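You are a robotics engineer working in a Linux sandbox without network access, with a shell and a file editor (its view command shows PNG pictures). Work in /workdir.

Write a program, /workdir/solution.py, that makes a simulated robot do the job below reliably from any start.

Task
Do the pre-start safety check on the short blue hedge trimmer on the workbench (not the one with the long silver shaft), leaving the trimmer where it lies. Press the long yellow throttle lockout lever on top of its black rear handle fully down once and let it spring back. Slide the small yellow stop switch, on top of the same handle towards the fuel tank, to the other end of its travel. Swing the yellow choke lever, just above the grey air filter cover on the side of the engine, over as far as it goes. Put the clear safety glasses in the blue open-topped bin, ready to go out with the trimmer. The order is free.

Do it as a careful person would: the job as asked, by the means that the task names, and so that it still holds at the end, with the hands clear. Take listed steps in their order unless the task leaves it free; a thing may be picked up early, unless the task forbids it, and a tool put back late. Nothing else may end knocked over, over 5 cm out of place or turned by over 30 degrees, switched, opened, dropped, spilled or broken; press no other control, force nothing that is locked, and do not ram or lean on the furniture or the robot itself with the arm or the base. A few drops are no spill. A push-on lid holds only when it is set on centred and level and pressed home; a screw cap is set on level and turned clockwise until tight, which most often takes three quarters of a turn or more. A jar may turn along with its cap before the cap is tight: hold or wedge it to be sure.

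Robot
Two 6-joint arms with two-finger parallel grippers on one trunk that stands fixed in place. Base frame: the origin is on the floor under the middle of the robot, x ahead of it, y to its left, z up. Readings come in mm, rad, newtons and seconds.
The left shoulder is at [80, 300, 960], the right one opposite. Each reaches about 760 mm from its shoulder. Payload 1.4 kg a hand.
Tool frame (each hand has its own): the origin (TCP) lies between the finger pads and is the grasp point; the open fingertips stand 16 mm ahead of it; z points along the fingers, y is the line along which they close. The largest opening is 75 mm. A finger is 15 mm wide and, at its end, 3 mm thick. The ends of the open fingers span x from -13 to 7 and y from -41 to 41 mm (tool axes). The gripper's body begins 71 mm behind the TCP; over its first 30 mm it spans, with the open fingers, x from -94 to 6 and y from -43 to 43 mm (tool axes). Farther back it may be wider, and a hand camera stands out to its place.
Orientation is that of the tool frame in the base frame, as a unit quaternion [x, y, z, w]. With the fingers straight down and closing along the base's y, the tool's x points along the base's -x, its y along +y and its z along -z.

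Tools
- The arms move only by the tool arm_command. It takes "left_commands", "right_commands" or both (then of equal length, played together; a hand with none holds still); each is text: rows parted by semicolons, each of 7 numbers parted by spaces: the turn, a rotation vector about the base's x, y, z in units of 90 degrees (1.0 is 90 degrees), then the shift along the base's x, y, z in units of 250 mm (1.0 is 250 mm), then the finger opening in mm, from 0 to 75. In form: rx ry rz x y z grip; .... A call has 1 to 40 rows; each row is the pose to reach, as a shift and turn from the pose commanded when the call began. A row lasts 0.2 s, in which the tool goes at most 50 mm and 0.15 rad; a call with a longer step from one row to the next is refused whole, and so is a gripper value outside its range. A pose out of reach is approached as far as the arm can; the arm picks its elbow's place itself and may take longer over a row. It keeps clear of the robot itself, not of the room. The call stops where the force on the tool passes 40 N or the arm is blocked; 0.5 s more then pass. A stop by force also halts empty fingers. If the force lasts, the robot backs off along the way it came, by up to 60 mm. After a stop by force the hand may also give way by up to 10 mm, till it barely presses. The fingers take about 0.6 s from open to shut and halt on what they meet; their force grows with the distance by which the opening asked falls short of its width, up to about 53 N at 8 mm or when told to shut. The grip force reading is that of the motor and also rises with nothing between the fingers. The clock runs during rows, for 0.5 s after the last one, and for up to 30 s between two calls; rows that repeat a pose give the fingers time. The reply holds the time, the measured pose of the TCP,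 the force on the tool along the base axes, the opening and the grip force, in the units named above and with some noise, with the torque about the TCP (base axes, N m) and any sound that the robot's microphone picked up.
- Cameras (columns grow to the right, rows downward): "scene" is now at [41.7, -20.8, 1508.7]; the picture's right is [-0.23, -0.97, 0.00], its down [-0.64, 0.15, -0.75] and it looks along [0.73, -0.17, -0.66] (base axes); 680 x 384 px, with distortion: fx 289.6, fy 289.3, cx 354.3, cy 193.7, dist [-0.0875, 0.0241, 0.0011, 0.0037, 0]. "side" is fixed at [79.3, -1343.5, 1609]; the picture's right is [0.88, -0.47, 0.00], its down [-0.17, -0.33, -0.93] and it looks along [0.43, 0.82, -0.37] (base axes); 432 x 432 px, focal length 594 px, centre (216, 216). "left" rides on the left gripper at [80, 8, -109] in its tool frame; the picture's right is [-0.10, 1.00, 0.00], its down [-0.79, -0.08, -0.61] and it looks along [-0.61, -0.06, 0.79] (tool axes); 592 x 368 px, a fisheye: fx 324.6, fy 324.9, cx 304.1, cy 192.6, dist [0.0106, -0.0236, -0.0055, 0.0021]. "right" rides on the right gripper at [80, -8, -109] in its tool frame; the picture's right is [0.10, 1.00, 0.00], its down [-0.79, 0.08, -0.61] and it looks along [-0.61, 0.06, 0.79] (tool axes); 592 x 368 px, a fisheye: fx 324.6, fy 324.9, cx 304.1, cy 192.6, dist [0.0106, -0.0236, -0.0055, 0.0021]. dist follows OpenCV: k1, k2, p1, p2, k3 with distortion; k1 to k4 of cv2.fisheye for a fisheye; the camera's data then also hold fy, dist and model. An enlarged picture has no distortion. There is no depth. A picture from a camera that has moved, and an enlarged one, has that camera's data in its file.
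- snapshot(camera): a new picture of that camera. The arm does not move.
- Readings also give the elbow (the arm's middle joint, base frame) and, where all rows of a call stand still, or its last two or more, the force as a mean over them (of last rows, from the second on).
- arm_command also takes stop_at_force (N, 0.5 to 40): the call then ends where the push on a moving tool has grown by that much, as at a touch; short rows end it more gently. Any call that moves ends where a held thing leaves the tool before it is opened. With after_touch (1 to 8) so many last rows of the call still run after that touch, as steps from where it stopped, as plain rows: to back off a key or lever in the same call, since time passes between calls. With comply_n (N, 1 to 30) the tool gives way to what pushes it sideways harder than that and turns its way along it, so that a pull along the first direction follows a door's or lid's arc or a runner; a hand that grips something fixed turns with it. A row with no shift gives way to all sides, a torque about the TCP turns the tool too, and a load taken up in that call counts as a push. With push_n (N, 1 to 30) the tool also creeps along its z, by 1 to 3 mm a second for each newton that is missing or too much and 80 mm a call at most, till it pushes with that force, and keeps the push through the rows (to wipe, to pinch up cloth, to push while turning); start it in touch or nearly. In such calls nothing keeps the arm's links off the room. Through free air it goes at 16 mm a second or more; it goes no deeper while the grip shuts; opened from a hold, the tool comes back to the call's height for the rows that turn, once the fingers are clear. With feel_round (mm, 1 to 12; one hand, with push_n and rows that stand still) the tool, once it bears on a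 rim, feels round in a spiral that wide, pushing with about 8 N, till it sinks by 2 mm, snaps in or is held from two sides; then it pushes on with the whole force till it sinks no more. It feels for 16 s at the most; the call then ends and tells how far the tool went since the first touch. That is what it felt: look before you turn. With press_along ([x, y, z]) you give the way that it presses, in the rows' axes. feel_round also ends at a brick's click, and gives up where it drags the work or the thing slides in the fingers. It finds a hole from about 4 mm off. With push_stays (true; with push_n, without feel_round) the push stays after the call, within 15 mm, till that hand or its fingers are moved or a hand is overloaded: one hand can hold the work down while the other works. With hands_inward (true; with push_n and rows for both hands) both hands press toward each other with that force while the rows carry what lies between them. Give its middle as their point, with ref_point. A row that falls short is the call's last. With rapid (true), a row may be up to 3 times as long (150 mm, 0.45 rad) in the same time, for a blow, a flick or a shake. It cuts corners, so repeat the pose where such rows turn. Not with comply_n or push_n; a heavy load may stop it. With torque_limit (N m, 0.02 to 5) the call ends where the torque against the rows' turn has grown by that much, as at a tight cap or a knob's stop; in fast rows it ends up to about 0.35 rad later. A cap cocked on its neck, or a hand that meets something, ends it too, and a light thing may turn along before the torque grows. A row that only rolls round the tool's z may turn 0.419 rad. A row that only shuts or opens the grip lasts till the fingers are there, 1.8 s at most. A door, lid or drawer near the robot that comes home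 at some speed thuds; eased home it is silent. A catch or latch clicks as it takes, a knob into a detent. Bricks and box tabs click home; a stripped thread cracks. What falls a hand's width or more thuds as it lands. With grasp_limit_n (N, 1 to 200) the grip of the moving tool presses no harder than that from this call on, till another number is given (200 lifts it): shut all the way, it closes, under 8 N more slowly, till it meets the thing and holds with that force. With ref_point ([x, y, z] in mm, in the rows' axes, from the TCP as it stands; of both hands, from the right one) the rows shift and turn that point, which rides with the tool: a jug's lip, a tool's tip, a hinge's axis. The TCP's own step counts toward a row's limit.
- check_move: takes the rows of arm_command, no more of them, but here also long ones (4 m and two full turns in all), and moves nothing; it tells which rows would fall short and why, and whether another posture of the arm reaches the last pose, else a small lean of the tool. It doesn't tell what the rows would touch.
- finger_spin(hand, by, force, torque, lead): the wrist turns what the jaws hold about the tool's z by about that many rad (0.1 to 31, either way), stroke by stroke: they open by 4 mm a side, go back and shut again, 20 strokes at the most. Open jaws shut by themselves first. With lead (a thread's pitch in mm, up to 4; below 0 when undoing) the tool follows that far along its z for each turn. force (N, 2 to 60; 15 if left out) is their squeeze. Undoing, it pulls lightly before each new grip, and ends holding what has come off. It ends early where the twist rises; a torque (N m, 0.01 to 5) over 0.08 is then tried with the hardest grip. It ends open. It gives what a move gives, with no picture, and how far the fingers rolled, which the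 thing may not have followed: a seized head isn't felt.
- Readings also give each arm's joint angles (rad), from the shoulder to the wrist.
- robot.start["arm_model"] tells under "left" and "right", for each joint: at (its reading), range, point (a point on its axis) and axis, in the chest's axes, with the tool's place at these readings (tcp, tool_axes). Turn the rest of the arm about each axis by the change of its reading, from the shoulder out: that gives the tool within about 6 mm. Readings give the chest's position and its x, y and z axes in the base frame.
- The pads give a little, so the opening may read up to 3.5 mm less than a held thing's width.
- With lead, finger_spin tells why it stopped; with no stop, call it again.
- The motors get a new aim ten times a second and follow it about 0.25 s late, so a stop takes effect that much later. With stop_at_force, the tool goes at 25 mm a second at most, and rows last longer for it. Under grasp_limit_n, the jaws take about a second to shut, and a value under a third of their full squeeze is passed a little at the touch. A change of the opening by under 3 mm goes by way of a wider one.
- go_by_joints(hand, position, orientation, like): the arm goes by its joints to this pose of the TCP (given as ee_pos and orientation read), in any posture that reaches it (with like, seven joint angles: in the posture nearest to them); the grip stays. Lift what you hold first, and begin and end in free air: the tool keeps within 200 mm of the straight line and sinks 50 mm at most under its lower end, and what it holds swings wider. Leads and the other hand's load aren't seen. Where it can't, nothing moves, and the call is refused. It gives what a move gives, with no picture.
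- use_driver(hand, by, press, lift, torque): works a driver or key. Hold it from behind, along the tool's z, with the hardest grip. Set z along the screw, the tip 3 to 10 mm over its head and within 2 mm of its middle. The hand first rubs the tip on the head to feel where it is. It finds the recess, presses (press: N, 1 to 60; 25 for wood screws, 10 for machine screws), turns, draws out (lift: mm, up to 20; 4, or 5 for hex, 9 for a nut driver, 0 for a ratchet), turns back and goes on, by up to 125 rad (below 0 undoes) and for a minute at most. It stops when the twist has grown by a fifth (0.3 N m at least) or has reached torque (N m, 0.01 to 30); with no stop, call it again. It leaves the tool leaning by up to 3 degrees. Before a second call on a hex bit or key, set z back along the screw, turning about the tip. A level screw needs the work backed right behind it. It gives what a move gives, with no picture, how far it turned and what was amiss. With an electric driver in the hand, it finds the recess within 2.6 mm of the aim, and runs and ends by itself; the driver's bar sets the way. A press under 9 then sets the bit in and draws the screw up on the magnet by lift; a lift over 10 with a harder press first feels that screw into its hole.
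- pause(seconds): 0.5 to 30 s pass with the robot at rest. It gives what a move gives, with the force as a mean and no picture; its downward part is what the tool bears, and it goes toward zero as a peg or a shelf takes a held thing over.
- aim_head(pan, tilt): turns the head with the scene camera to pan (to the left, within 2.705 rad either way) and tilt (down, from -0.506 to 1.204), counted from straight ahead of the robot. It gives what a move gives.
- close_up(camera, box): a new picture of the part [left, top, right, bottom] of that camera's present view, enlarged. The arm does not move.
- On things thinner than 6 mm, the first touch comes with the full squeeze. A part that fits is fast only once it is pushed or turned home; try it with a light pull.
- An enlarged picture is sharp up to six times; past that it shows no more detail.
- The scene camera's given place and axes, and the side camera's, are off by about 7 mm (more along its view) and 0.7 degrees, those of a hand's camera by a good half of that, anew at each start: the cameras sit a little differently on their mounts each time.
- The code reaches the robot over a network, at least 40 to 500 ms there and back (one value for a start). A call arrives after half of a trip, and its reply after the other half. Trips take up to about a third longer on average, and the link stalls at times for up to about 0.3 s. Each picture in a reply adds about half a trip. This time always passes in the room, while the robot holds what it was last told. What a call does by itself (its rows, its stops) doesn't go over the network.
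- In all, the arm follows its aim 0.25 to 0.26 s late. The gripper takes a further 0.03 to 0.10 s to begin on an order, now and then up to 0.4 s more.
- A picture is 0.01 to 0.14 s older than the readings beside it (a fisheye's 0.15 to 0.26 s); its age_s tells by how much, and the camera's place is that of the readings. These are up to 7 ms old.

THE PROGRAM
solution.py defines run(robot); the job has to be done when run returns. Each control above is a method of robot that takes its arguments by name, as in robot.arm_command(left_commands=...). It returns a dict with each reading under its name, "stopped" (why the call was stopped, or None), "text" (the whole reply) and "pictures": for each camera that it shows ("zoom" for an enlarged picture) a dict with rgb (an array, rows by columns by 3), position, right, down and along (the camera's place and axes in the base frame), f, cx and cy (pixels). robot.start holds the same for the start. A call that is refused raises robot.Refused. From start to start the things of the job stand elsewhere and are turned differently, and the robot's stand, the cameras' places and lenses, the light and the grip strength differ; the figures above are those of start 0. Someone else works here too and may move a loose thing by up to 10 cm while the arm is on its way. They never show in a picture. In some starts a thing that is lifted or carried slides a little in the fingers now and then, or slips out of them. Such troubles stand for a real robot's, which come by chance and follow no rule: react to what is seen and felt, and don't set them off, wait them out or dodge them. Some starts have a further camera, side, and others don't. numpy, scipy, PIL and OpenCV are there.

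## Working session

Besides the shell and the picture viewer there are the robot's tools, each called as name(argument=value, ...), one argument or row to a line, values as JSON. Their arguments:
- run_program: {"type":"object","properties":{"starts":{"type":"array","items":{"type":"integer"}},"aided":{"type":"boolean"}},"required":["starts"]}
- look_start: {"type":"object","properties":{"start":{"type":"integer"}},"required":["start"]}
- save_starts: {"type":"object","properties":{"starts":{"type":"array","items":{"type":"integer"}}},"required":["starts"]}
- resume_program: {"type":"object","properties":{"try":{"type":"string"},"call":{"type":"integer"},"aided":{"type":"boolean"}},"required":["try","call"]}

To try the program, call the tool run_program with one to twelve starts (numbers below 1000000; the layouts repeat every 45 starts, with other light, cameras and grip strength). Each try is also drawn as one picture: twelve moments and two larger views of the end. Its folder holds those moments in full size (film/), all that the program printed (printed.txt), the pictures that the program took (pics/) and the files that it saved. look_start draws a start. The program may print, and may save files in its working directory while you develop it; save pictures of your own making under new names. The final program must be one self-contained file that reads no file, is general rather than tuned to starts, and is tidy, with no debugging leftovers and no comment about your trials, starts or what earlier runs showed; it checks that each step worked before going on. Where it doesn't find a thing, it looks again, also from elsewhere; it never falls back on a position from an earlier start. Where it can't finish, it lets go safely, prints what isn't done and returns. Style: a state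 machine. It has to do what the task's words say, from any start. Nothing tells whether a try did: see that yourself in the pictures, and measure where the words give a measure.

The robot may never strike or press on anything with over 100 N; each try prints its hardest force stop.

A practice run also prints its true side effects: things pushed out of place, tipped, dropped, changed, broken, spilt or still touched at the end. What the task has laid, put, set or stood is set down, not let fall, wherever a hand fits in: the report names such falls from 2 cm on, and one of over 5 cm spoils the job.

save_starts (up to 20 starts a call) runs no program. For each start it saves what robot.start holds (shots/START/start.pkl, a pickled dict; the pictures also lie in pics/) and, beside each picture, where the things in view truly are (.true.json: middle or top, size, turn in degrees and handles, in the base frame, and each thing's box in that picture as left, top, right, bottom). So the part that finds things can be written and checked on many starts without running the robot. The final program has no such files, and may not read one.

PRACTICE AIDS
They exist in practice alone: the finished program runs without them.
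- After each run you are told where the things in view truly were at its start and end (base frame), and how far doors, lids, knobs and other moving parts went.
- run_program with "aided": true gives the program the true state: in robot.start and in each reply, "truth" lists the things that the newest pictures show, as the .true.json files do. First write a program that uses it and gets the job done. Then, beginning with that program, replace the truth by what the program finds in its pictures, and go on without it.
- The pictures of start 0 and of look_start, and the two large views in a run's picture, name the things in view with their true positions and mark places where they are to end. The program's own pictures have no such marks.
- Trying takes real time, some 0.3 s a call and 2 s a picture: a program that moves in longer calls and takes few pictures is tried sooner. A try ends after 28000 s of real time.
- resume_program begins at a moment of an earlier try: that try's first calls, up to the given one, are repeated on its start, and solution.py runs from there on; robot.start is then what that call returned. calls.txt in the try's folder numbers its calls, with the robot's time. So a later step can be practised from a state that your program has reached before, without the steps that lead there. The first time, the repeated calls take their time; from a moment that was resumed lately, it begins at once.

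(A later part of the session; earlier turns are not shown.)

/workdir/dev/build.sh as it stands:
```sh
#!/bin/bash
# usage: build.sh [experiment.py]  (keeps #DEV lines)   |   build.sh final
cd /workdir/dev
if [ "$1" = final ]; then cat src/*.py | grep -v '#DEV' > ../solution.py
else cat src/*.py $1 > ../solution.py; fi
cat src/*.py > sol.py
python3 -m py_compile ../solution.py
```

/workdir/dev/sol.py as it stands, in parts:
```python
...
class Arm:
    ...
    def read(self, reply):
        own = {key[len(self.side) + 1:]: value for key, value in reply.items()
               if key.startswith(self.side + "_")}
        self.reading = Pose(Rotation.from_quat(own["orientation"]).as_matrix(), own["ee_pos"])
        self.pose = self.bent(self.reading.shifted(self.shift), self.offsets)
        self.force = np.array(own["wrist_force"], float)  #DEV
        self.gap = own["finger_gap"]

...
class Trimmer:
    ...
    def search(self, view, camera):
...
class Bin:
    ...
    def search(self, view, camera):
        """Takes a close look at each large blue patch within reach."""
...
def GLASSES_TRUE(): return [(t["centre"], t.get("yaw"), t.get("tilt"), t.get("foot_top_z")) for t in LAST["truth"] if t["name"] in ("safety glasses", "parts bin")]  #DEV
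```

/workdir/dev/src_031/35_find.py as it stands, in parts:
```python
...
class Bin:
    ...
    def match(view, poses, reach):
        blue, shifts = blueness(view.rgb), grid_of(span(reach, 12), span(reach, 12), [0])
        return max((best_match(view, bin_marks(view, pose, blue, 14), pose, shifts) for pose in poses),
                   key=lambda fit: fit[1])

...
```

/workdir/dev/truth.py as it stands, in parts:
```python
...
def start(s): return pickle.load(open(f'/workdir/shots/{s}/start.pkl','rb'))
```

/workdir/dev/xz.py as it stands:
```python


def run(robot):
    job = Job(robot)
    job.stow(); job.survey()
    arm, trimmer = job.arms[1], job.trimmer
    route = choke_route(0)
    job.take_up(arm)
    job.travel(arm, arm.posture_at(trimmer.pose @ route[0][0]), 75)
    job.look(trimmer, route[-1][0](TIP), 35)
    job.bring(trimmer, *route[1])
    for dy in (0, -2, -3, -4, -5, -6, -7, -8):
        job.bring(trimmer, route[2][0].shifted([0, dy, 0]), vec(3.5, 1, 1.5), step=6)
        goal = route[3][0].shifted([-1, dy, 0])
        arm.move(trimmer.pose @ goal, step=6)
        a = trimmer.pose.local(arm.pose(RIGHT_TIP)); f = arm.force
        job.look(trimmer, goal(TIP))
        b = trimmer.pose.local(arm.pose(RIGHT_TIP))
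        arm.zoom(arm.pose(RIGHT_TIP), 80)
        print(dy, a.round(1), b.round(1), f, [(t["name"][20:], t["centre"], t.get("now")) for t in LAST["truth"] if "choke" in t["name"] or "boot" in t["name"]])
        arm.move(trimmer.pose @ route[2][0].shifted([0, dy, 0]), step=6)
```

```bash
cd /workdir/runs; for s in 743 764 788 809 833 854 878 899; do echo "== $s"; sed '/TASK lever/q' 080_start$s/notes.txt | grep -E '^(TASK g|direct|plan|ideal|staged|renew|release|TROUBLE|slide)|!!' | sed 's/ q=None//; s/\.0\([],]\)/\1/g; s/  */ /g; s/, / /g' | cut -c1-170; grep '^replan' 080_start$s/notes.txt | tail -1 | sed 's/ q=None//; s/\.0\([],]\)/\1/g; s/  */ /g; s/, / /g'; done
```

```text
== 743
TASK glasses 1
direct 201 1940 635 x=38 dip=69 fwd=28 lean=0 back=-0 -> fall=41 low=11 tilt=50 roll=-19 clear=1 q=[-11 62 29 19 1 -16]
ideal [119. 147. 151. 171. 173. 200.]
staged 159 [ 565. -276. 944.] -78 [152. 143. 154.] 19.0 [10 0]
plan 0 159 7 x=18 dip=49 fwd=17 lean=10 back=10 -> fall=54 low=37 tilt=34 roll=-19 clear=1 q=[-11 62 29 19 1 -16]
release [-1.1 0.4 -4. ] 4.4 [-9.7 -2.6 -4. ]
TASK glasses 2
direct 156 2120 633 x=-45 dip=85 fwd=32 lean=0 back=0 -> fall=38 low=2 tilt=66 roll=23 clear=1 q=[-7 61 29 19 5 30]
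ideal [101. 140. 149. 152. 158. 180.]
staged 123 [ 574. -313. 945.] -125 [115. 115. 115.] 15.0 [0 0]
plan 0 123 12 x=-18 dip=54 fwd=17 lean=20 back=-20 -> fall=58 low=38 tilt=40 roll=23 clear=1 q=[-7 61 29 19 5 30]
TROUBLE the glasses could not be recognised from the hand
TASK glasses 3
direct 135 1996 639 x=46 dip=80 fwd=33 lean=0 back=0 -> fall=34 low=-1 tilt=62 roll=-22 clear=1 q=[-10 62 31 16 3 -18]
ideal [ 98. 120. 138. 150. 156. 162.]
plan 0 135 28 x=47 dip=80 fwd=33 lean=30 back=-24 -> fall=34 low=-1 tilt=62 roll=-22 clear=1 q=[-10 62 31 16 3 -18]
release [ 4.6 4. -7.2] 4.7 [-7.8 1.5 1. ]
replan 129 x=44 dip=89 fwd=29 lean=0 back=0 -> fall=37 low=1 tilt=71 roll=-23 clear=1 q=[-9 62 29 18 7 -19]
== 764
TASK glasses 1
direct 243 340 1478 x=38 dip=44 fwd=-8 lean=0 back=-0 -> fall=56 low=55 tilt=4 roll=-1 clear=1 q=[0 57 30 38 11 4]
ideal [40. 43. 52. 57. 75. 94.]
staged 113 [ 621. -196. 945.] -139 [ 62. 121. 64.] 61.0 [-20 0]
plan 0 113 27 x=49 dip=57 fwd=-20 lean=30 back=-24 -> fall=64 low=58 tilt=16 roll=-1 clear=1 q=[0 57 30 38 11 4]
TROUBLE the hand could not be lined up with the glasses
TASK glasses 2
direct 542 310 1486 x=37 dip=39 fwd=-5 lean=0 back=0 -> fall=53 low=47 tilt=21 roll=21 clear=1 q=[-1 56 30 39 3 25]
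ideal [ 41. 45. 53. 63. 83. 100.]
plan 0 542 345 x=37 dip=39 fwd=-5 lean=10 back=-9 -> fall=53 low=47 tilt=21 roll=21 clear=1 q=[-1 56 30 39 3 25]
release [1. 6.6 1.8] 4.5 [ 3.1 -0.2 1.8]
replan 191 x=36 dip=38 fwd=3 lean=0 back=-0 -> fall=52 low=52 tilt=9 roll=12 clear=2 q=[0 57 30 35 9 17]
== 788
TASK glasses 1
direct 205 1804 634 x=38 dip=64 fwd=28 lean=0 back=0 -> fall=43 low=16 tilt=45 roll=-19 clear=1 q=[-9 62 31 17 4 -15]
ideal [121. 146. 149. 172. 175. 207.]
staged 161 [ 592. -206. 944.] -32 [157. 158. 157.] 8.0 [0 0]
plan 0 161 6 x=-1 dip=54 fwd=5 lean=10 back=10 -> fall=62 low=43 tilt=39 roll=-19 clear=1 q=[-9 62 31 17 4 -15]
release [-1.5 -0.9 -6.5] 3.6 [-9.6 -2.3 -2.1]
TASK glasses 2
direct 171 1873 555 x=-44 dip=85 fwd=28 lean=0 back=-0 -> fall=41 low=9 tilt=72 roll=11 clear=1 q=[-10 59 30 27 -9 13]
ideal [155. 156. 160. 166. 182. 198.]
plan 0 171 16 x=-45 dip=85 fwd=28 lean=20 back=-16 -> fall=41 low=9 tilt=72 roll=11 clear=1 q=[-10 59 30 27 -9 13]
release [ 5.7 2. -15.5] 4.2 [-3.2 1.2 -0.1]
replan 169 x=-43 dip=89 fwd=28 lean=0 back=0 -> fall=46 low=15 tilt=67 roll=12 clear=1 q=[-12 54 38 23 -19 9]
== 809
TASK glasses 1
direct 256 354 1301 x=38 dip=44 fwd=-8 lean=0 back=-0 -> fall=59 low=58 tilt=5 roll=1 clear=2 q=[-1 57 30 36 7 4]
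ideal [ 47. 51. 71. 76. 93. 119.]
staged 111 [ 639. -194. 944.] -139 [ 68. 102. 71.] 62.0 [-20 0]
plan 0 111 27 x=49 dip=57 fwd=-20 lean=20 back=-16 -> fall=67 low=60 tilt=17 roll=1 clear=2 q=[-1 57 30 36 7 4]
release [-1. 1.3 -3.2] 4.0 [-4.5 0.5 -0.2]
TASK glasses 2
direct 219 413 1238 x=-41 dip=44 fwd=26 lean=0 back=0 -> fall=49 low=42 tilt=14 roll=5 clear=1 q=[-5 60 30 27 -18 -4]
ideal [ 57. 76. 115. 120. 124. 144.]
staged 93 [ 628. -205. 945.] -130 [82. 73. 83.] 28.0 [-10 0]
plan 0 93 11 x=18 dip=49 fwd=-5 lean=10 back=-10 -> fall=64 low=51 tilt=25 roll=5 clear=1 q=[-5 60 30 27 -18 -4]
release [-0.8 0.8 -2.5] 4.5 [-8.8 0.1 -1.6]
TASK glasses 3
direct 112 453 1318 x=44 dip=80 fwd=26 lean=0 back=-0 -> fall=28 low=-12 tilt=79 roll=-24 clear=2 q=[0 61 29 25 15 -21]
ideal [ 54. 71. 108. 114. 117. 123.]
plan 0 112 52 x=45 dip=80 fwd=26 lean=20 back=-16 -> fall=28 low=-12 tilt=79 roll=-24 clear=2 q=[0 61 29 25 15 -21]
release [-2.9 1.3 -5.6] 6.7 [-8.9 -0.2 -1.2]
replan 126 x=41 dip=64 fwd=11 lean=0 back=0 -> fall=38 low=-3 tilt=85 roll=-22 clear=1 q=[-1 57 29 40 8 -22]
== 833
TASK glasses 1
direct 215 2008 555 x=38 dip=69 fwd=28 lean=0 back=-0 -> fall=46 low=14 tilt=52 roll=-19 clear=1 q=[-11 63 29 15 2 -16]
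ideal [140. 143. 157. 163. 165. 184.]
staged 172 [ 578. -271. 944.] -93 [155. 154. 160.] 31.0 [20 0]
plan 0 172 5 x=18 dip=49 fwd=17 lean=10 back=10 -> fall=58 low=40 tilt=36 roll=-19 clear=1 q=[-11 63 29 15 2 -16]
release [-0.4 0.3 -0.7] 4.3 [-4. -2.2 -0.6]
TASK glasses 2
direct 157 2341 518 x=45 dip=85 fwd=32 lean=0 back=0 -> fall=39 low=7 tilt=64 roll=-14 clear=1 q=[-10 61 30 21 13 -6]
ideal [159. 162. 173. 178. 188. 209.]
plan 0 157 14 x=46 dip=85 fwd=32 lean=20 back=-16 -> fall=39 low=7 tilt=64 roll=-14 clear=1 q=[-10 61 30 21 13 -6]
TROUBLE the glasses could not be recognised from the hand
TASK glasses 3
direct 175 2501 527 x=-47 dip=75 fwd=34 lean=0 back=0 -> fall=43 low=9 tilt=58 roll=23 clear=1 q=[-8 62 30 14 0 28]
ideal [144. 155. 159. 161. 170. 184.]
plan 0 175 15 x=-47 dip=75 fwd=34 lean=20 back=-16 -> fall=43 low=9 tilt=58 roll=23 clear=1 q=[-8 62 30 14 0 28]
release [ 3.1 -1.8 -7.9] 4.2 [-0.1 -0.8 2.5]
replan 135 x=-48 dip=80 fwd=33 lean=0 back=-0 -> fall=37 low=2 tilt=61 roll=24 clear=2 q=[-7 62 29 17 -1 28]
== 854
TASK glasses 1
direct 253 389 1270 x=38 dip=44 fwd=-8 lean=0 back=-0 -> fall=59 low=59 tilt=7 roll=3 clear=1 q=[-1 58 29 36 9 7]
ideal [ 80. 104. 111. 115. 118. 133.]
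staged 136 [ 619. -202. 945.] -124 [100. 105. 104.] 65.0 [-20 0]
plan 0 136 26 x=49 dip=61 fwd=-23 lean=30 back=-24 -> fall=71 low=60 tilt=24 roll=3 clear=1 q=[-1 58 29 36 9 7]
release [-2. 1.5 -5.7] 3.4 [-7.2 1.5 -1.8]
TASK glasses 2
direct 65 434 1309 x=44 dip=85 fwd=28 lean=0 back=-0 -> fall=25 low=-12 tilt=73 roll=-22 clear=2 q=[0 61 31 25 18 -18]
plan 0 65 17 x=45 dip=85 fwd=28 lean=20 back=-16 -> fall=25 low=-12 tilt=73 roll=-22 clear=2 q=[0 61 31 25 18 -18]
release [ -9.2 7.2 -11.1] 4.5 [5.4 0.3 4.3]
 !! stopped in row 3 (right hand): the force on the tool passed its limit at 40 N (the readings are from after the stop); the commanded pose is now the measured one []
TROUBLE the right arm was stopped: stopped in row 3 (right hand): the force on the tool passed its limit at 40 N (the readings are from after the stop); the commanded pos
release [-0.4 -2.8 0.5] 26.6 [-12. -0.2 -2.8]
TASK glasses 3
replan 48 x=46 dip=85 fwd=30 lean=0 back=-0 -> fall=25 low=-12 tilt=72 roll=-23 clear=2 q=[0 62 30 26 18 -20]
== 878
TASK glasses 1
direct 205 1983 622 x=39 dip=58 fwd=28 lean=0 back=-0 -> fall=44 low=20 tilt=41 roll=-22 clear=1 q=[-9 63 30 16 4 -18]
ideal [129. 137. 147. 151. 155. 176.]
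staged 163 [ 565. -342. 944.] -92 [149. 147. 158.] 23.0 [10 0]
plan 0 163 7 x=18 dip=49 fwd=17 lean=10 back=10 -> fall=55 low=38 tilt=36 roll=-22 clear=1 q=[-9 63 30 16 4 -18]
release [-1.1 1.3 -1.4] 4.2 [-2.6 -0.4 -0.1]
TASK glasses 2
direct 163 2483 613 x=-47 dip=71 fwd=34 lean=0 back=0 -> fall=41 low=11 tilt=52 roll=23 clear=1 q=[-8 62 31 14 1 28]
ideal [111. 146. 151. 155. 173. 180.]
staged 133 [ 573. -205. 944.] -115 [125. 125. 125.] 15.0 [0 0]
plan 0 133 12 x=-18 dip=54 fwd=17 lean=20 back=-20 -> fall=60 low=37 tilt=42 roll=23 clear=1 q=[-8 62 31 14 1 28]
release [-2.6 -1.6 -6.3] 3.9 [4.1 1. 2. ]
TASK glasses 3
direct 125 1915 621 x=45 dip=85 fwd=32 lean=0 back=0 -> fall=35 low=-1 tilt=68 roll=-22 clear=1 q=[-10 63 30 15 4 -17]
ideal [121. 140. 150. 153. 156. 164.]
plan 0 125 14 x=46 dip=85 fwd=32 lean=20 back=-16 -> fall=35 low=-1 tilt=68 roll=-22 clear=1 q=[-10 63 30 15 4 -17]
release [ 4.3 4.7 -10. ] 4.1 [6.3 0.2 1.9]
replan 126 x=43 dip=86 fwd=30 lean=0 back=0 -> fall=37 low=0 tilt=69 roll=-21 clear=1 q=[-9 63 29 16 5 -18]
== 899
TASK glasses 1
direct 243 422 1405 x=27 dip=39 fwd=-5 lean=0 back=-0 -> fall=56 low=55 tilt=4 roll=0 clear=1 q=[-2 58 29 39 9 5]
ideal [ 41. 45. 54. 62. 76. 108.]
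staged 87 [ 631. -224. 944.] -139 [57. 67. 65.] 48.0 [-10 0]
plan 0 87 30 x=39 dip=53 fwd=-15 lean=20 back=-18 -> fall=63 low=57 tilt=16 roll=0 clear=1 q=[-2 58 29 39 9 5]
release [ 0.8 0.3 -3.5] 4.4 [-7.1 0.8 -2.3]
TASK glasses 2
direct 61 521 1383 x=44 dip=80 fwd=26 lean=0 back=-0 -> fall=25 low=-12 tilt=77 roll=-19 clear=3 q=[-1 59 32 27 17 -15]
plan 0 61 15 x=45 dip=80 fwd=26 lean=20 back=-16 -> fall=25 low=-12 tilt=77 roll=-19 clear=3 q=[-1 59 32 27 17 -15]
release [-5. 2.9 -4.9] 5.2 [-13.1 0.2 1.3]
replan 82 x=38 dip=79 fwd=22 lean=0 back=-0 -> fall=32 low=-8 tilt=81 roll=-23 clear=2 q=[0 61 30 25 20 -18]
```

```bash
cd /workdir/dev; cat src/25_things.py | sed -n 1,100p; cat pz7.py; cat pz0.py
```

```text
# ---------------------------------------------------------------- the glasses
#
# Their frame: origin on the bench under the middle of the folded glasses, x along them, y towards
# the temples.

def curve(count, *knots):
    """Points along a smooth curve through the knots, each followed by its tangent."""
    spline, along = CubicSpline(np.linspace(0, 1, len(knots)), knots), np.linspace(0.02, 0.98, count)
    return np.c_[spline(along), unit(spline(along, 1))]


def mirrored(*knots):
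    return np.vstack([vec(*knots[:0:-1]) * [-1, 1, 1], knots])


def lens_foot(x):
    return np.interp(np.abs(x), [0, 15, 35, 55, 68], [20, 2, 0, 6, 20])


BROW = curve(27, *mirrored([0, -18.9, 41.8], [26.6, -16.1, 41.9], [49, -5.4, 42], [68, 11.9, 42.1]))
NOSE = curve(7, *mirrored([0, -16.4, 26.1], [5.4, -16.2, 23.1], [10, -15.9, 13.3], [12.1, -15.5, 7]))
TEMPLES = np.vstack([curve(8, [-66, 28.7, 34.1], [-22, 30.6, 33.4]), curve(7, [62, 21.9, 33.9], [22, 23.2, 33.1])])
TEMPLE_ENDS = np.vstack([curve(12, [-19, 30.7, 33], [2, 30.8, 29.5], [24, 31.3, 20], [41, 32.2, 6.1]),
                         curve(12, [19, 23.2, 33], [-2, 24.5, 29.5], [-24, 25.7, 20.3], [-41, 25.8, 6.8])])
WHITE_PARTS = np.vstack([BROW, NOSE, TEMPLES])
GLASSES_LINES = np.vstack([WHITE_PARTS, TEMPLE_ENDS])[:, :3]
LENS_FOOT = np.c_[BROW[::2, :2], lens_foot(BROW[::2, 0])]
LENS = np.vstack([BROW[:, :3], LENS_FOOT])
TEMPLES_CROSS = vec(0, 27.5, 35)
HINGES = vec([-72, -67.3, 7, 19.5, 23, 41], [67.3, 72, 7, 19.5, 23, 41])
BEHIND_LENS = np.vstack([TEMPLES[:, :3], TEMPLE_ENDS[:, :3], grid_of([-70, 70], [13, 19], [24, 32, 39]),
                         [[68, 22, 34], [-70, 28, 34]]])
GLASSES = np.vstack([BROW[::2, :3], LENS_FOOT, BEHIND_LENS[::2]])
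GLASSES_MIDDLE = vec(0, 3, 25)
RESTS = (0, 90, -90, 180)    # turns about their length: upright, on the lens, on the temples, upside down


def resting(rest, place):
    """The pose in which the glasses lie on the bench that way, with their middle over the place."""
    axes = turn("x", rest)
    return Pose(axes, [*(place - axes @ GLASSES_MIDDLE)[:2], BENCH_Z - (GLASSES @ axes[2]).min()])


def ridges(view, scale):
    """How much each pixel looks like a thin white line and like a thin black one."""
    disc = cv2.getStructuringElement(cv2.MORPH_ELLIPSE, (2 * int(5 * scale + 1) + 1,) * 2)
    white = cv2.morphologyEx(np.log(view.rgb.min(-1) + 10), cv2.MORPH_TOPHAT, disc)
    black = cv2.morphologyEx(np.log(view.rgb.max(-1) + 10), cv2.MORPH_BLACKHAT, disc)
    return 8 * blur(white, scale), 3 * blur(black, 1.3 * scale)


def glasses_marks(images, softness):
    white, black = (blur(cv2.dilate(ramp(image, 1, 3.5), np.ones((int(2 * softness) | 1,) * 2)), softness / 2)
                    for image in images)
    white, black = (image - blur(image, 5 * softness) for image in (white, black))
    return [(white, BROW[1::3, :3]), (white, TEMPLES[::2, :3]), (black, TEMPLE_ENDS[1::2, :3])]


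def glasses_features(view, pose):
    """The white lines, black lines and hinge outlines that should show: points, and directions across them."""
    features = [(parts[:, :3], across(view, pose, parts[:, :3], parts[:, 3:])) for parts in (WHITE_PARTS, TEMPLE_ENDS)]
    for hinge in HINGES:
        corners = grid_of(*hinge.reshape(3, 2))
        if view.pixels_per_mm(pose(corners[0])) > 1.8:
            features.append(outline(view, pose, corners, 3))
    eye = pose.local(view.eye)
    showing = [~behind_boxes(eye, points + 7 * unit(eye - points), HINGES) for points, _ in features]
    return [(points[shown], normals[shown]) for (points, normals), shown in zip(features, showing)]


def fit_glasses(view, images, pose, pivot, slack):
    """As refine, for the glasses; returns the pose and the share of their features that is seen."""
    ratings = [functools.partial(sample, image) for image in images] + [view.white_edges] * 2

    def cues(view, pose, reach):
        return np.vstack([line_cues(view, pose, *feature, rating, reach, weight=1)
                          for feature, rating in zip(glasses_features(view, pose), ratings)])

    pose, agreeing = refine(view, pose, cues, (7, 4, 2.5, 2), pivot, slack)
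    return pose, share_seen(view, pose, np.vstack([points for points, _ in glasses_features(view, pose)]), agreeing, 45)


# ---------------------------------------------------------------- the bin
#
# Its frame: origin on the bench under its middle, y away from its low end.

def bin_edges(x, front, back, top, low, corner):
    """Points along the bin's outer edges: place, tangent and the radius of the rounding there."""
    a, b, c = x - corner, front + corner, back - corner
    edges = [([-a, y, z], [a, y, z], 0) for y, height in ((back, top), (front, low)) for z in (0, height)]
    for side in (-1, 1):
        edges += [([side * x, b, z], [side * x, c, z], 0) for z in (0, top)]
        edges += [([side * a, y, 0], [side * a, y, top], corner) for y in (b, c)]
    return vec(*[[*point, *unit(np.subtract(end, start)), radius] for start, end, radius in edges
                 for point in np.linspace(start, end, 12)[1:-1]])


BIN_EDGES = bin_edges(73.6, -117, 117, 123.8, 64.5, 6)
from pz1 import *
s=int(sys.argv[1]); arms,room,G,B,edge=scene(s); arm=arms[0]; t=Transfer.__new__(Transfer); t.arm,t.room,t.bin_pose,t.tried,t.rng,t.rest,t.gap=arms[0],room,B,[],np.random.default_rng(0),0,26
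spots=free_spots(edge,room,G); spots=spots[norm(spots.p-arm.base)<640]
HH=[P_(48,0,d) for d in (78,90,102)]; H=Pose(np.concatenate([h.R for h,_ in HH]),np.concatenate([h.p for h,_ in HH])); C=np.concatenate([c for _,c in HH]); 
C=C+3*np.maximum(-elevation((H@H[:,:1].inverse()).R[...,1])-10,0); C=np.where(C<50,C,np.inf)
R=[(t.grip_costs(arm,sp,H,C),sp) for sp in spots]
for c,sp in sorted(R,key=lambda r:r[0].min())[:25]:
    i,j=np.unravel_index(c.argmin(),c.shape); p=sp@H[i,j]; way=[held_off(p,d) for d in (0,30,70)]+[arm.raised(p,h) for h in (25,55)]
    print(round(min(c.min(),9999)),sp(GLASSES_MIDDLE)[:2].round(),round(sp.yaw),'dip',78+12*i,SLANTS[j],'c0',round(min(999,C[i,j])),'q',arm.posture_at(p).round(),'ease',[round(arm.ease(w)) for w in way],'gap',[round(min(clearance([it],*arm.spheres(w,26)) for w in way)) for it in room])
print(len(spots.p), np.unique(spots(GLASSES_MIDDLE)[:,:2].round(-1),axis=0).tolist())
from pl0 import tr,Rb,tp,time,sys
from sol import *
import sol
np.set_printoptions(linewidth=220,suppress=True)
def scene(s,dB=(0,0),dG=(0,0,0)):
    T=tr.truth(s); r=Rb(); r.start=tr.start(s); o,R,yaw=tr.frame(T); P=Pose(R,o); G=tp(T['safety glasses']); B=tp(T['parts bin']).shifted(vec(*dB,0))
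    G=G.shifted(G.R@vec(0,-5,0)); G=G.turned(turn('z',dG[2]),G.p).shifted(vec(*dG[:2],0))
    arms=sorted([Arm(r,k) for k in ('left','right')],key=lambda a:norm(B.p-a.base)); room=[BENCH,(P,TRIMMER_BOXES),(B,BIN_BOXES)]
    n=sol.note; sol.note=lambda *a:None; edge=bench_edge(View(r.start['pictures']['scene']),P); sol.note=n
    return arms,room,G,B,edge
```

```bash
cd /workdir/runs; for r in 080_start788 074_start653 074_start698 074_start719; do echo $r; python3 - $r <<'E'
import sys,re
L=[l.split() for l in open(sys.argv[1]+'/calls.txt')]
s=''.join({'arm_command':'A','snapshot':'s','close_up':'z','aim_head':'h'}.get(l[3],'?') for l in L)
for m in re.finditer('AAsAAA',s): print(m.start()+3,s[max(0,m.start()-14):m.start()],s[m.start():m.end()+6],L[m.start()+2][1])
E
grep '^replan' $r/notes.txt | tail -1; grep '^release' $r/notes.txt | tail -1; done
```

```text
080_start788
27 zzhsAzAsAsAsAs AAsAAAsAAAAA 70.9
74 zAAszAszAszAsz AAsAAAAAszAA 178.8
113 AsAAsAsAAAsAsA AAsAAAsAsAAs 241.2
122 AsAsAAAsAAAsAs AAsAAAsAAsAA 254.8
129 sAAAsAsAAsAAAs AAsAAAAAAAAA 260.1
replan 169 x=-43 dip=89 fwd=28 lean=0 back=0 q=None -> fall=46 low=15 tilt=67 roll=12 clear=1 q=[-12, 54, 38, 23, -19, 9]
release [  5.7   2.  -15.5] 4.2 [-3.2  1.2 -0.1]
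074_start653
27 zzhsAzAsAsAsAs AAsAAAsAAAAA 73.5
80 zAAszAszAszAsz AAsAAAAAszAA 188.7
118 AsAAsAsAAAsAsA AAsAAAsAsAsA 254.1
replan 144 x=-45 dip=88 fwd=27 lean=0 back=-0 q=None -> fall=39 low=2 tilt=75 roll=23 clear=1 q=[-7, 61, 29, 20, 4, 29]
release [  5.3  -4.9 -22.4] 4.1 [-0.4 -0.5  1.9]
074_start698
27 zzhsAzAsAsAsAs AAsAAAsAAAAA 83.4
55 zzzzhsAsAsAsAs AAsAAAsAAAAA 173.6
102 zAAszAszAszAsz AAsAAAAAszAA 291.0
138 AsAsAAsAsAsAsA AAsAAAsAsAAs 364.3
150 sAAAsAAAsAsAAs AAsAAAsAAAsA 384.7
158 sAsAAsAAsAAAsA AAsAAAAAAAAA 393.4
replan 141 x=44 dip=87 fwd=29 lean=0 back=-0 q=None -> fall=38 low=2 tilt=71 roll=-21 clear=1 q=[-9, 63, 29, 15, 5, -18]
release [  5.8  -0.9 -16.9] 4.4 [-10.7   1.   -1.6]
074_start719
29 hsAzAsAsAsAsAs AAsAAAsAAAAA 63.6
78 zAAszAszAszAsz AAsAAAAAszAA 163.4
replan 278 x=47 dip=58 fwd=19 lean=0 back=0 q=None -> fall=34 low=1 tilt=100 roll=-13 clear=1 q=[-1, 59, 29, 33, 14, -10]
release [  2.5  -1.8 -10.1] 5.6 [4.1 0.6 1.6]
```

```bash
cd /workdir/dev; cat > xy.py <<'E'


def run(robot):
    def tell(tag):
        r = robot.snapshot(camera="right"); LAST["truth"] = r.get("truth", [])
        print(tag, GLASSES_TRUE()[:1], r.get("right_finger_gap"))
    def rows(g, n, z=0):
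        r = robot.arm_command(right_commands="; ".join(f"0 0 0 0 0 {z * (i + 1) / n / 250} {g}" for i in range(n)), grasp_limit_n=200)
        print("   ", r["stopped"], r["right_finger_gap"], r["right_ee_pos"])
    tell("held")
    for g in STAGES:
        rows(g, 4); tell(g)
    rows(26, 5, 48); tell("up")
    rows(26, 10, 100); tell("up")
E
(cat xy.py; echo "STAGES = (8, 26)") > xz.py; ./build.sh xz.py
```

```text
(no output)
```

resume_program(
  try="080_start788",
  call=74,
  aided=true,
)

```text
start 788: the program ran to its end; ended at 185 s after 9 calls; force stops 0; side effects: trimmer lockout was not taken as far as it goes; trimmer choke was not taken as far as it goes; safety glasses was let fall 4 cm into its place; picture: runs/081_start788/film.png
truly, at the start (base frame, mm): short hedge trimmer throttle lockout lever middle [740.0, 298.0, 1046.0], turned to -0.0 degrees (shut 0.0, open 9.0); short hedge trimmer stop switch middle [740.0, 239.0, 1065.0], slid to -0.0 (shut 0.0, open 11.0); short hedge trimmer choke lever middle [678.0, 27.0, 1065.0], turned to 0.0 degrees (shut 0.0, open 45.0); safety glasses middle [552.0, -105.0, 941.0], turned 73.0 degrees; parts bin middle [773.0, -396.0, 982.0], turned 109.0 degrees; safety glasses left temple middle [522.0, -100.0, 947.0], turned to -0.0 degrees (shut 0.0, open 88.0); safety glasses right temple middle [531.0, -94.0, 947.0], turned to 0.0 degrees (shut 0.0, open 88.0); short hedge trimmer throttle trigger middle [740.0, 260.0, 1012.0], turned to -0.0 degrees (shut 0.0, open 22.0); short hedge trimmer primer bulb middle [682.0, 86.0, 995.0], slid to -0.0 (shut 0.0, open 6.0); short hedge trimmer filter cover knob middle [636.0, 33.0, 1023.0], turned to 0.0 degrees (shut 0.0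, open 90.0); short hedge trimmer air filter cover middle [651.0, 33.0, 1024.0], turned to 0.0 degrees (shut 0.0, open 100.0); short hedge trimmer fuel cap middle [740.0, 158.0, 1062.0], turned -90.0 degrees; short hedge trimmer starter handle middle [695.0, 123.0, 1123.0], slid to -0.0 (shut 0.0, open 450.0); short hedge trimmer spark plug boot middle [705.0, -42.0, 1036.0], turned to -0.0 degrees (shut 0.0, open 38.0); short hedge trimmer middle [742.0, 114.0, 1024.0], turned -90.0 degrees
truly, at the end (base frame, mm): short hedge trimmer throttle lockout lever middle [740.0, 298.0, 1046.0], turned to -0.0 degrees (shut 0.0, open 9.0); short hedge trimmer stop switch middle [740.0, 239.0, 1065.0], slid to -0.0 (shut 0.0, open 11.0); short hedge trimmer choke lever middle [678.0, 27.0, 1065.0], turned to 0.0 degrees (shut 0.0, open 45.0); safety glasses middle [735.0, -377.0, 945.0], turned -141.0 degrees; parts bin middle [773.0, -396.0, 982.0], turned 109.0 degrees; safety glasses right temple middle [746.0, -398.0, 951.0], turned to 0.0 degrees (shut 0.0, open 88.0); safety glasses left temple middle [757.0, -398.0, 951.0], turned to 0.1 degrees (shut 0.0, open 88.0); short hedge trimmer spark plug boot middle [705.0, -42.0, 1036.0], turned to -0.0 degrees (shut 0.0, open 38.0); ear defenders middle [1104.0, -480.0, 960.0], turned -104.0 degrees; ear defender cup middle [1083.0, -400.0, 961.0], turned to -0.0 degrees (shut 0.0, open 55.0); short hedge trimmer air filter cover middle [651.0, 33.0, 1024.0], turned to 0.0 degrees (shut 0.0, open 100.0); short hedge trimmer filter cover knob middle [636.0, 33.0, 1023.0], turned to 0.0 degrees (shut 0.0, open 90.0); short hedge trimmer middle [742.0, 114.0, 1024.0], turned -90.0 degrees
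truly, parts that move: short hedge trimmer throttle lockout lever turns from 0 (shut) to 9 (open) degrees: -0 at the start, -0 to -0 on the way, -0 at the end; short hedge trimmer stop switch slides from 0 (shut) to 11 (open) mm: -0 at the start, -0 to -0 on the way, -0 at the end; short hedge trimmer choke lever turns from 0 (shut) to 45 (open) degrees: 0 at the start, 0 to 0 on the way, 0 at the end; safety glasses left temple turns from 0 (shut) to 88 (open) degrees: -0 at the start, -0 to 1.6 on the way, 0.1 at the end; safety glasses right temple turns from 0 (shut) to 88 (open) degrees: 0 at the start, 0 to 2 on the way, 0 at the end; short hedge trimmer throttle trigger turns from 0 (shut) to 22 (open) degrees: -0 at the start, -0 to -0 on the way, -0 at the end; short hedge trimmer primer bulb slides from 0 (shut) to 6 (open) mm: -0 at the start, -0 to -0 on the way, -0 at the end; short hedge trimmer filter cover knob turns from 0 (shut) to 90 (open) degrees: 0 at the start, 0 to 0 on the way, 0 at the end
held [([716.0, -401.0, 1003.0], -129.0, 66, [926.0, 1080.0])] None
    None 8.6 [723.0, -377.7, 1032.6]
8 [([735.0, -377.0, 945.0], -141.0, 0, [924.0, 967.0])] None
    None 25.7 [723.1, -378.1, 1032.6]
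26 [([735.0, -377.0, 945.0], -141.0, 0, [924.0, 967.0])] None
    None 25.7 [721.9, -377.4, 1086.5]
up [([735.0, -377.0, 945.0], -141.0, 0, [924.0, 967.0])] None
    None 25.7 [720.8, -376.9, 1075.8]
up [([735.0, -377.0, 945.0], -141.0, 0, [924.0, 967.0])] None
```

```bash
cd /workdir/runs; python3 - <<'E'
import glob,re
for f in sorted(glob.glob('06[5-8]_start*/notes.txt')+glob.glob('07[0-4]_start*/notes.txt')):
    L=open(f).read().split('\n'); s=int(f.split('start')[1].split('/')[0])
    idx=[i for i,l in enumerate(L) if l.startswith('release')]
    if not idx: continue
    i=idx[-1]; m=re.match(r'\[\(\[([^\]]*)\], ([-\d.]+), (\w+), \[([^\]]*)\]',L[i+1])
    rp=[l for l in L[:i] if l.startswith('replan')]
    if m and m[3]!='None' and float(m[1].split(',')[2])>957: print(f[:12],s%45,'cz',m[1].split(',')[2],'tilt',m[3],'foot',m[4],re.sub(' +',' ',L[i][8:]),re.search(r'low=\S+',rp[-1])[0],re.search(r'roll=\S+',rp[-1])[0])
E
```

```text
065_start468 18 cz  1012.0 tilt 68 foot 935.0, 1089.0 [-17.2 -5.2 -40.9] 4.4 [-2.6 -1. 5. ] low=-9 roll=-16
065_start494 44 cz  986.0 tilt 17 foot 944.0, 1029.0 [1.5 2.5 9.9] 4.7 [-8.7 0.8 -0.8] low=45 roll=3
066_start468 18 cz  962.0 tilt 19 foot 917.0, 1006.0 [ -3.2 2.1 -18.1] 4.1 [6.2 3.1 5.1] low=2 roll=6
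067_start494 44 cz  991.0 tilt 78 foot 913.0, 1068.0 [ 9. 3.5 -32. ] 4.4 [-3. 0. 0.6] low=-9 roll=-22
067_start518 23 cz  1000.0 tilt 65 foot 923.0, 1076.0 [ 5.8 -1.4 -19.3] 4.0 [-3.3 -0.4 -0.1] low=7 roll=-14
067_start519 24 cz  990.0 tilt 76 foot 912.0, 1068.0 [ 3.9 1.2 -14.1] 5.0 [ 4.1 -1.1 1.1] low=-1 roll=-18
067_start523 28 cz  980.0 tilt 59 foot 905.0, 1055.0 [ -0.1 0.7 -18.2] 4.0 [ 5.8 -1.1 3.2] low=-12 roll=14
067_start525 30 cz  968.0 tilt 17 foot 927.0, 1009.0 [ 1.5 1.7 -19.1] 4.5 [-6.1 0.5 -3. ] low=2 roll=7
067_start526 31 cz  987.0 tilt 66 foot 910.0, 1064.0 [ -2.1 4.4 -13.2] 4.2 [-1.9 0.9 1.2] low=-3 roll=-23
067_start531 36 cz  977.0 tilt 48 foot 907.0, 1047.0 [ -2.3 -0.5 -20.6] 4.0 [-2.2 0.4 3.5] low=-12 roll=11
067_start539 44 cz  993.0 tilt 82 foot 916.0, 1070.0 [ -5.8 1. -21. ] 5.4 [ 6.2 -1. 3.9] low=-6 roll=-23
068_start545 5 cz  962.0 tilt 21 foot 915.0, 1009.0 [ 0.4 2.5 -9.5] 4.1 [-1.9 1.1 1.8] low=-3 roll=-3
068_start546 6 cz  980.0 tilt 49 foot 912.0, 1049.0 [ -0.9 -0.9 -21.9] 5.9 [0.3 1.3 4.7] low=-12 roll=11
068_start555 15 cz  984.0 tilt 51 foot 912.0, 1055.0 [ 6.3 1.3 -21.2] 4.2 [-2.4 5.5 3.3] low=-12 roll=8
070_start598 13 cz  968.0 tilt 28 foot 914.0, 1022.0 [ -3. 0.9 -15. ] 3.1 [-5.1 0.4 1.1] low=-2 roll=-21
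073_start610 25 cz  961.0 tilt 19 foot 917.0, 1006.0 [ 0.9 -1.3 -10. ] 4.7 [-11.4 -0.3 -1.8] low=1 roll=10
073_start624 39 cz  959.0 tilt 16 foot 918.0, 1001.0 [-3.8 5.1 -2.7] 3.9 [ 5.8 -1.6 4.9] low=-3 roll=-9
074_start653 23 cz  1003.0 tilt 77 foot 926.0, 1081.0 [ 5.3 -4.9 -22.4] 4.1 [-0.4 -0.5 1.9] low=2 roll=23
074_start654 24 cz  989.0 tilt 70 foot 912.0, 1067.0 [ 0.3 -0.3 -16.9] 4.9 [ 2. -0.1 3.2] low=-3 roll=-23
074_start658 28 cz  980.0 tilt 53 foot 908.0, 1053.0 [ -5.8 2.7 -17.1] 4.0 [-10.5 2.5 1.1] low=-12 roll=22
074_start660 30 cz  978.0 tilt 52 foot 906.0, 1050.0 [ 2.1 -2. -20.4] 4.0 [-8.4 -0.6 1.8] low=-12 roll=10
074_start661 31 cz  986.0 tilt 66 foot 909.0, 1063.0 [ 1.2 -1.6 -16.5] 4.1 [-5.6 0.7 0.9] low=-7 roll=-22
074_start666 36 cz  982.0 tilt 68 foot 906.0, 1059.0 [ -1.9 2.5 -18.9] 5.5 [-4.2 -0.4 1.7] low=-12 roll=4
074_start674 44 cz  989.0 tilt 73 foot 911.0, 1067.0 [ -0.3 0.5 -21.6] 4.3 [-1.8 -0.2 1.9] low=-12 roll=-22
074_start698 23 cz  997.0 tilt 71 foot 920.0, 1075.0 [ 5.8 -0.9 -16.9] 4.4 [-10.7 1. -1.6] low=2 roll=-21
074_start699 24 cz  986.0 tilt 69 foot 908.0, 1063.0 [ 0.2 2.1 -15.4] 4.0 [-6.4 1.4 1.2] low=-6 roll=-18
074_start719 44 cz  990.0 tilt 86 foot 914.0, 1066.0 [ 2.5 -1.8 -10.1] 5.6 [4.1 0.6 1.6] low=1 roll=-13
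```

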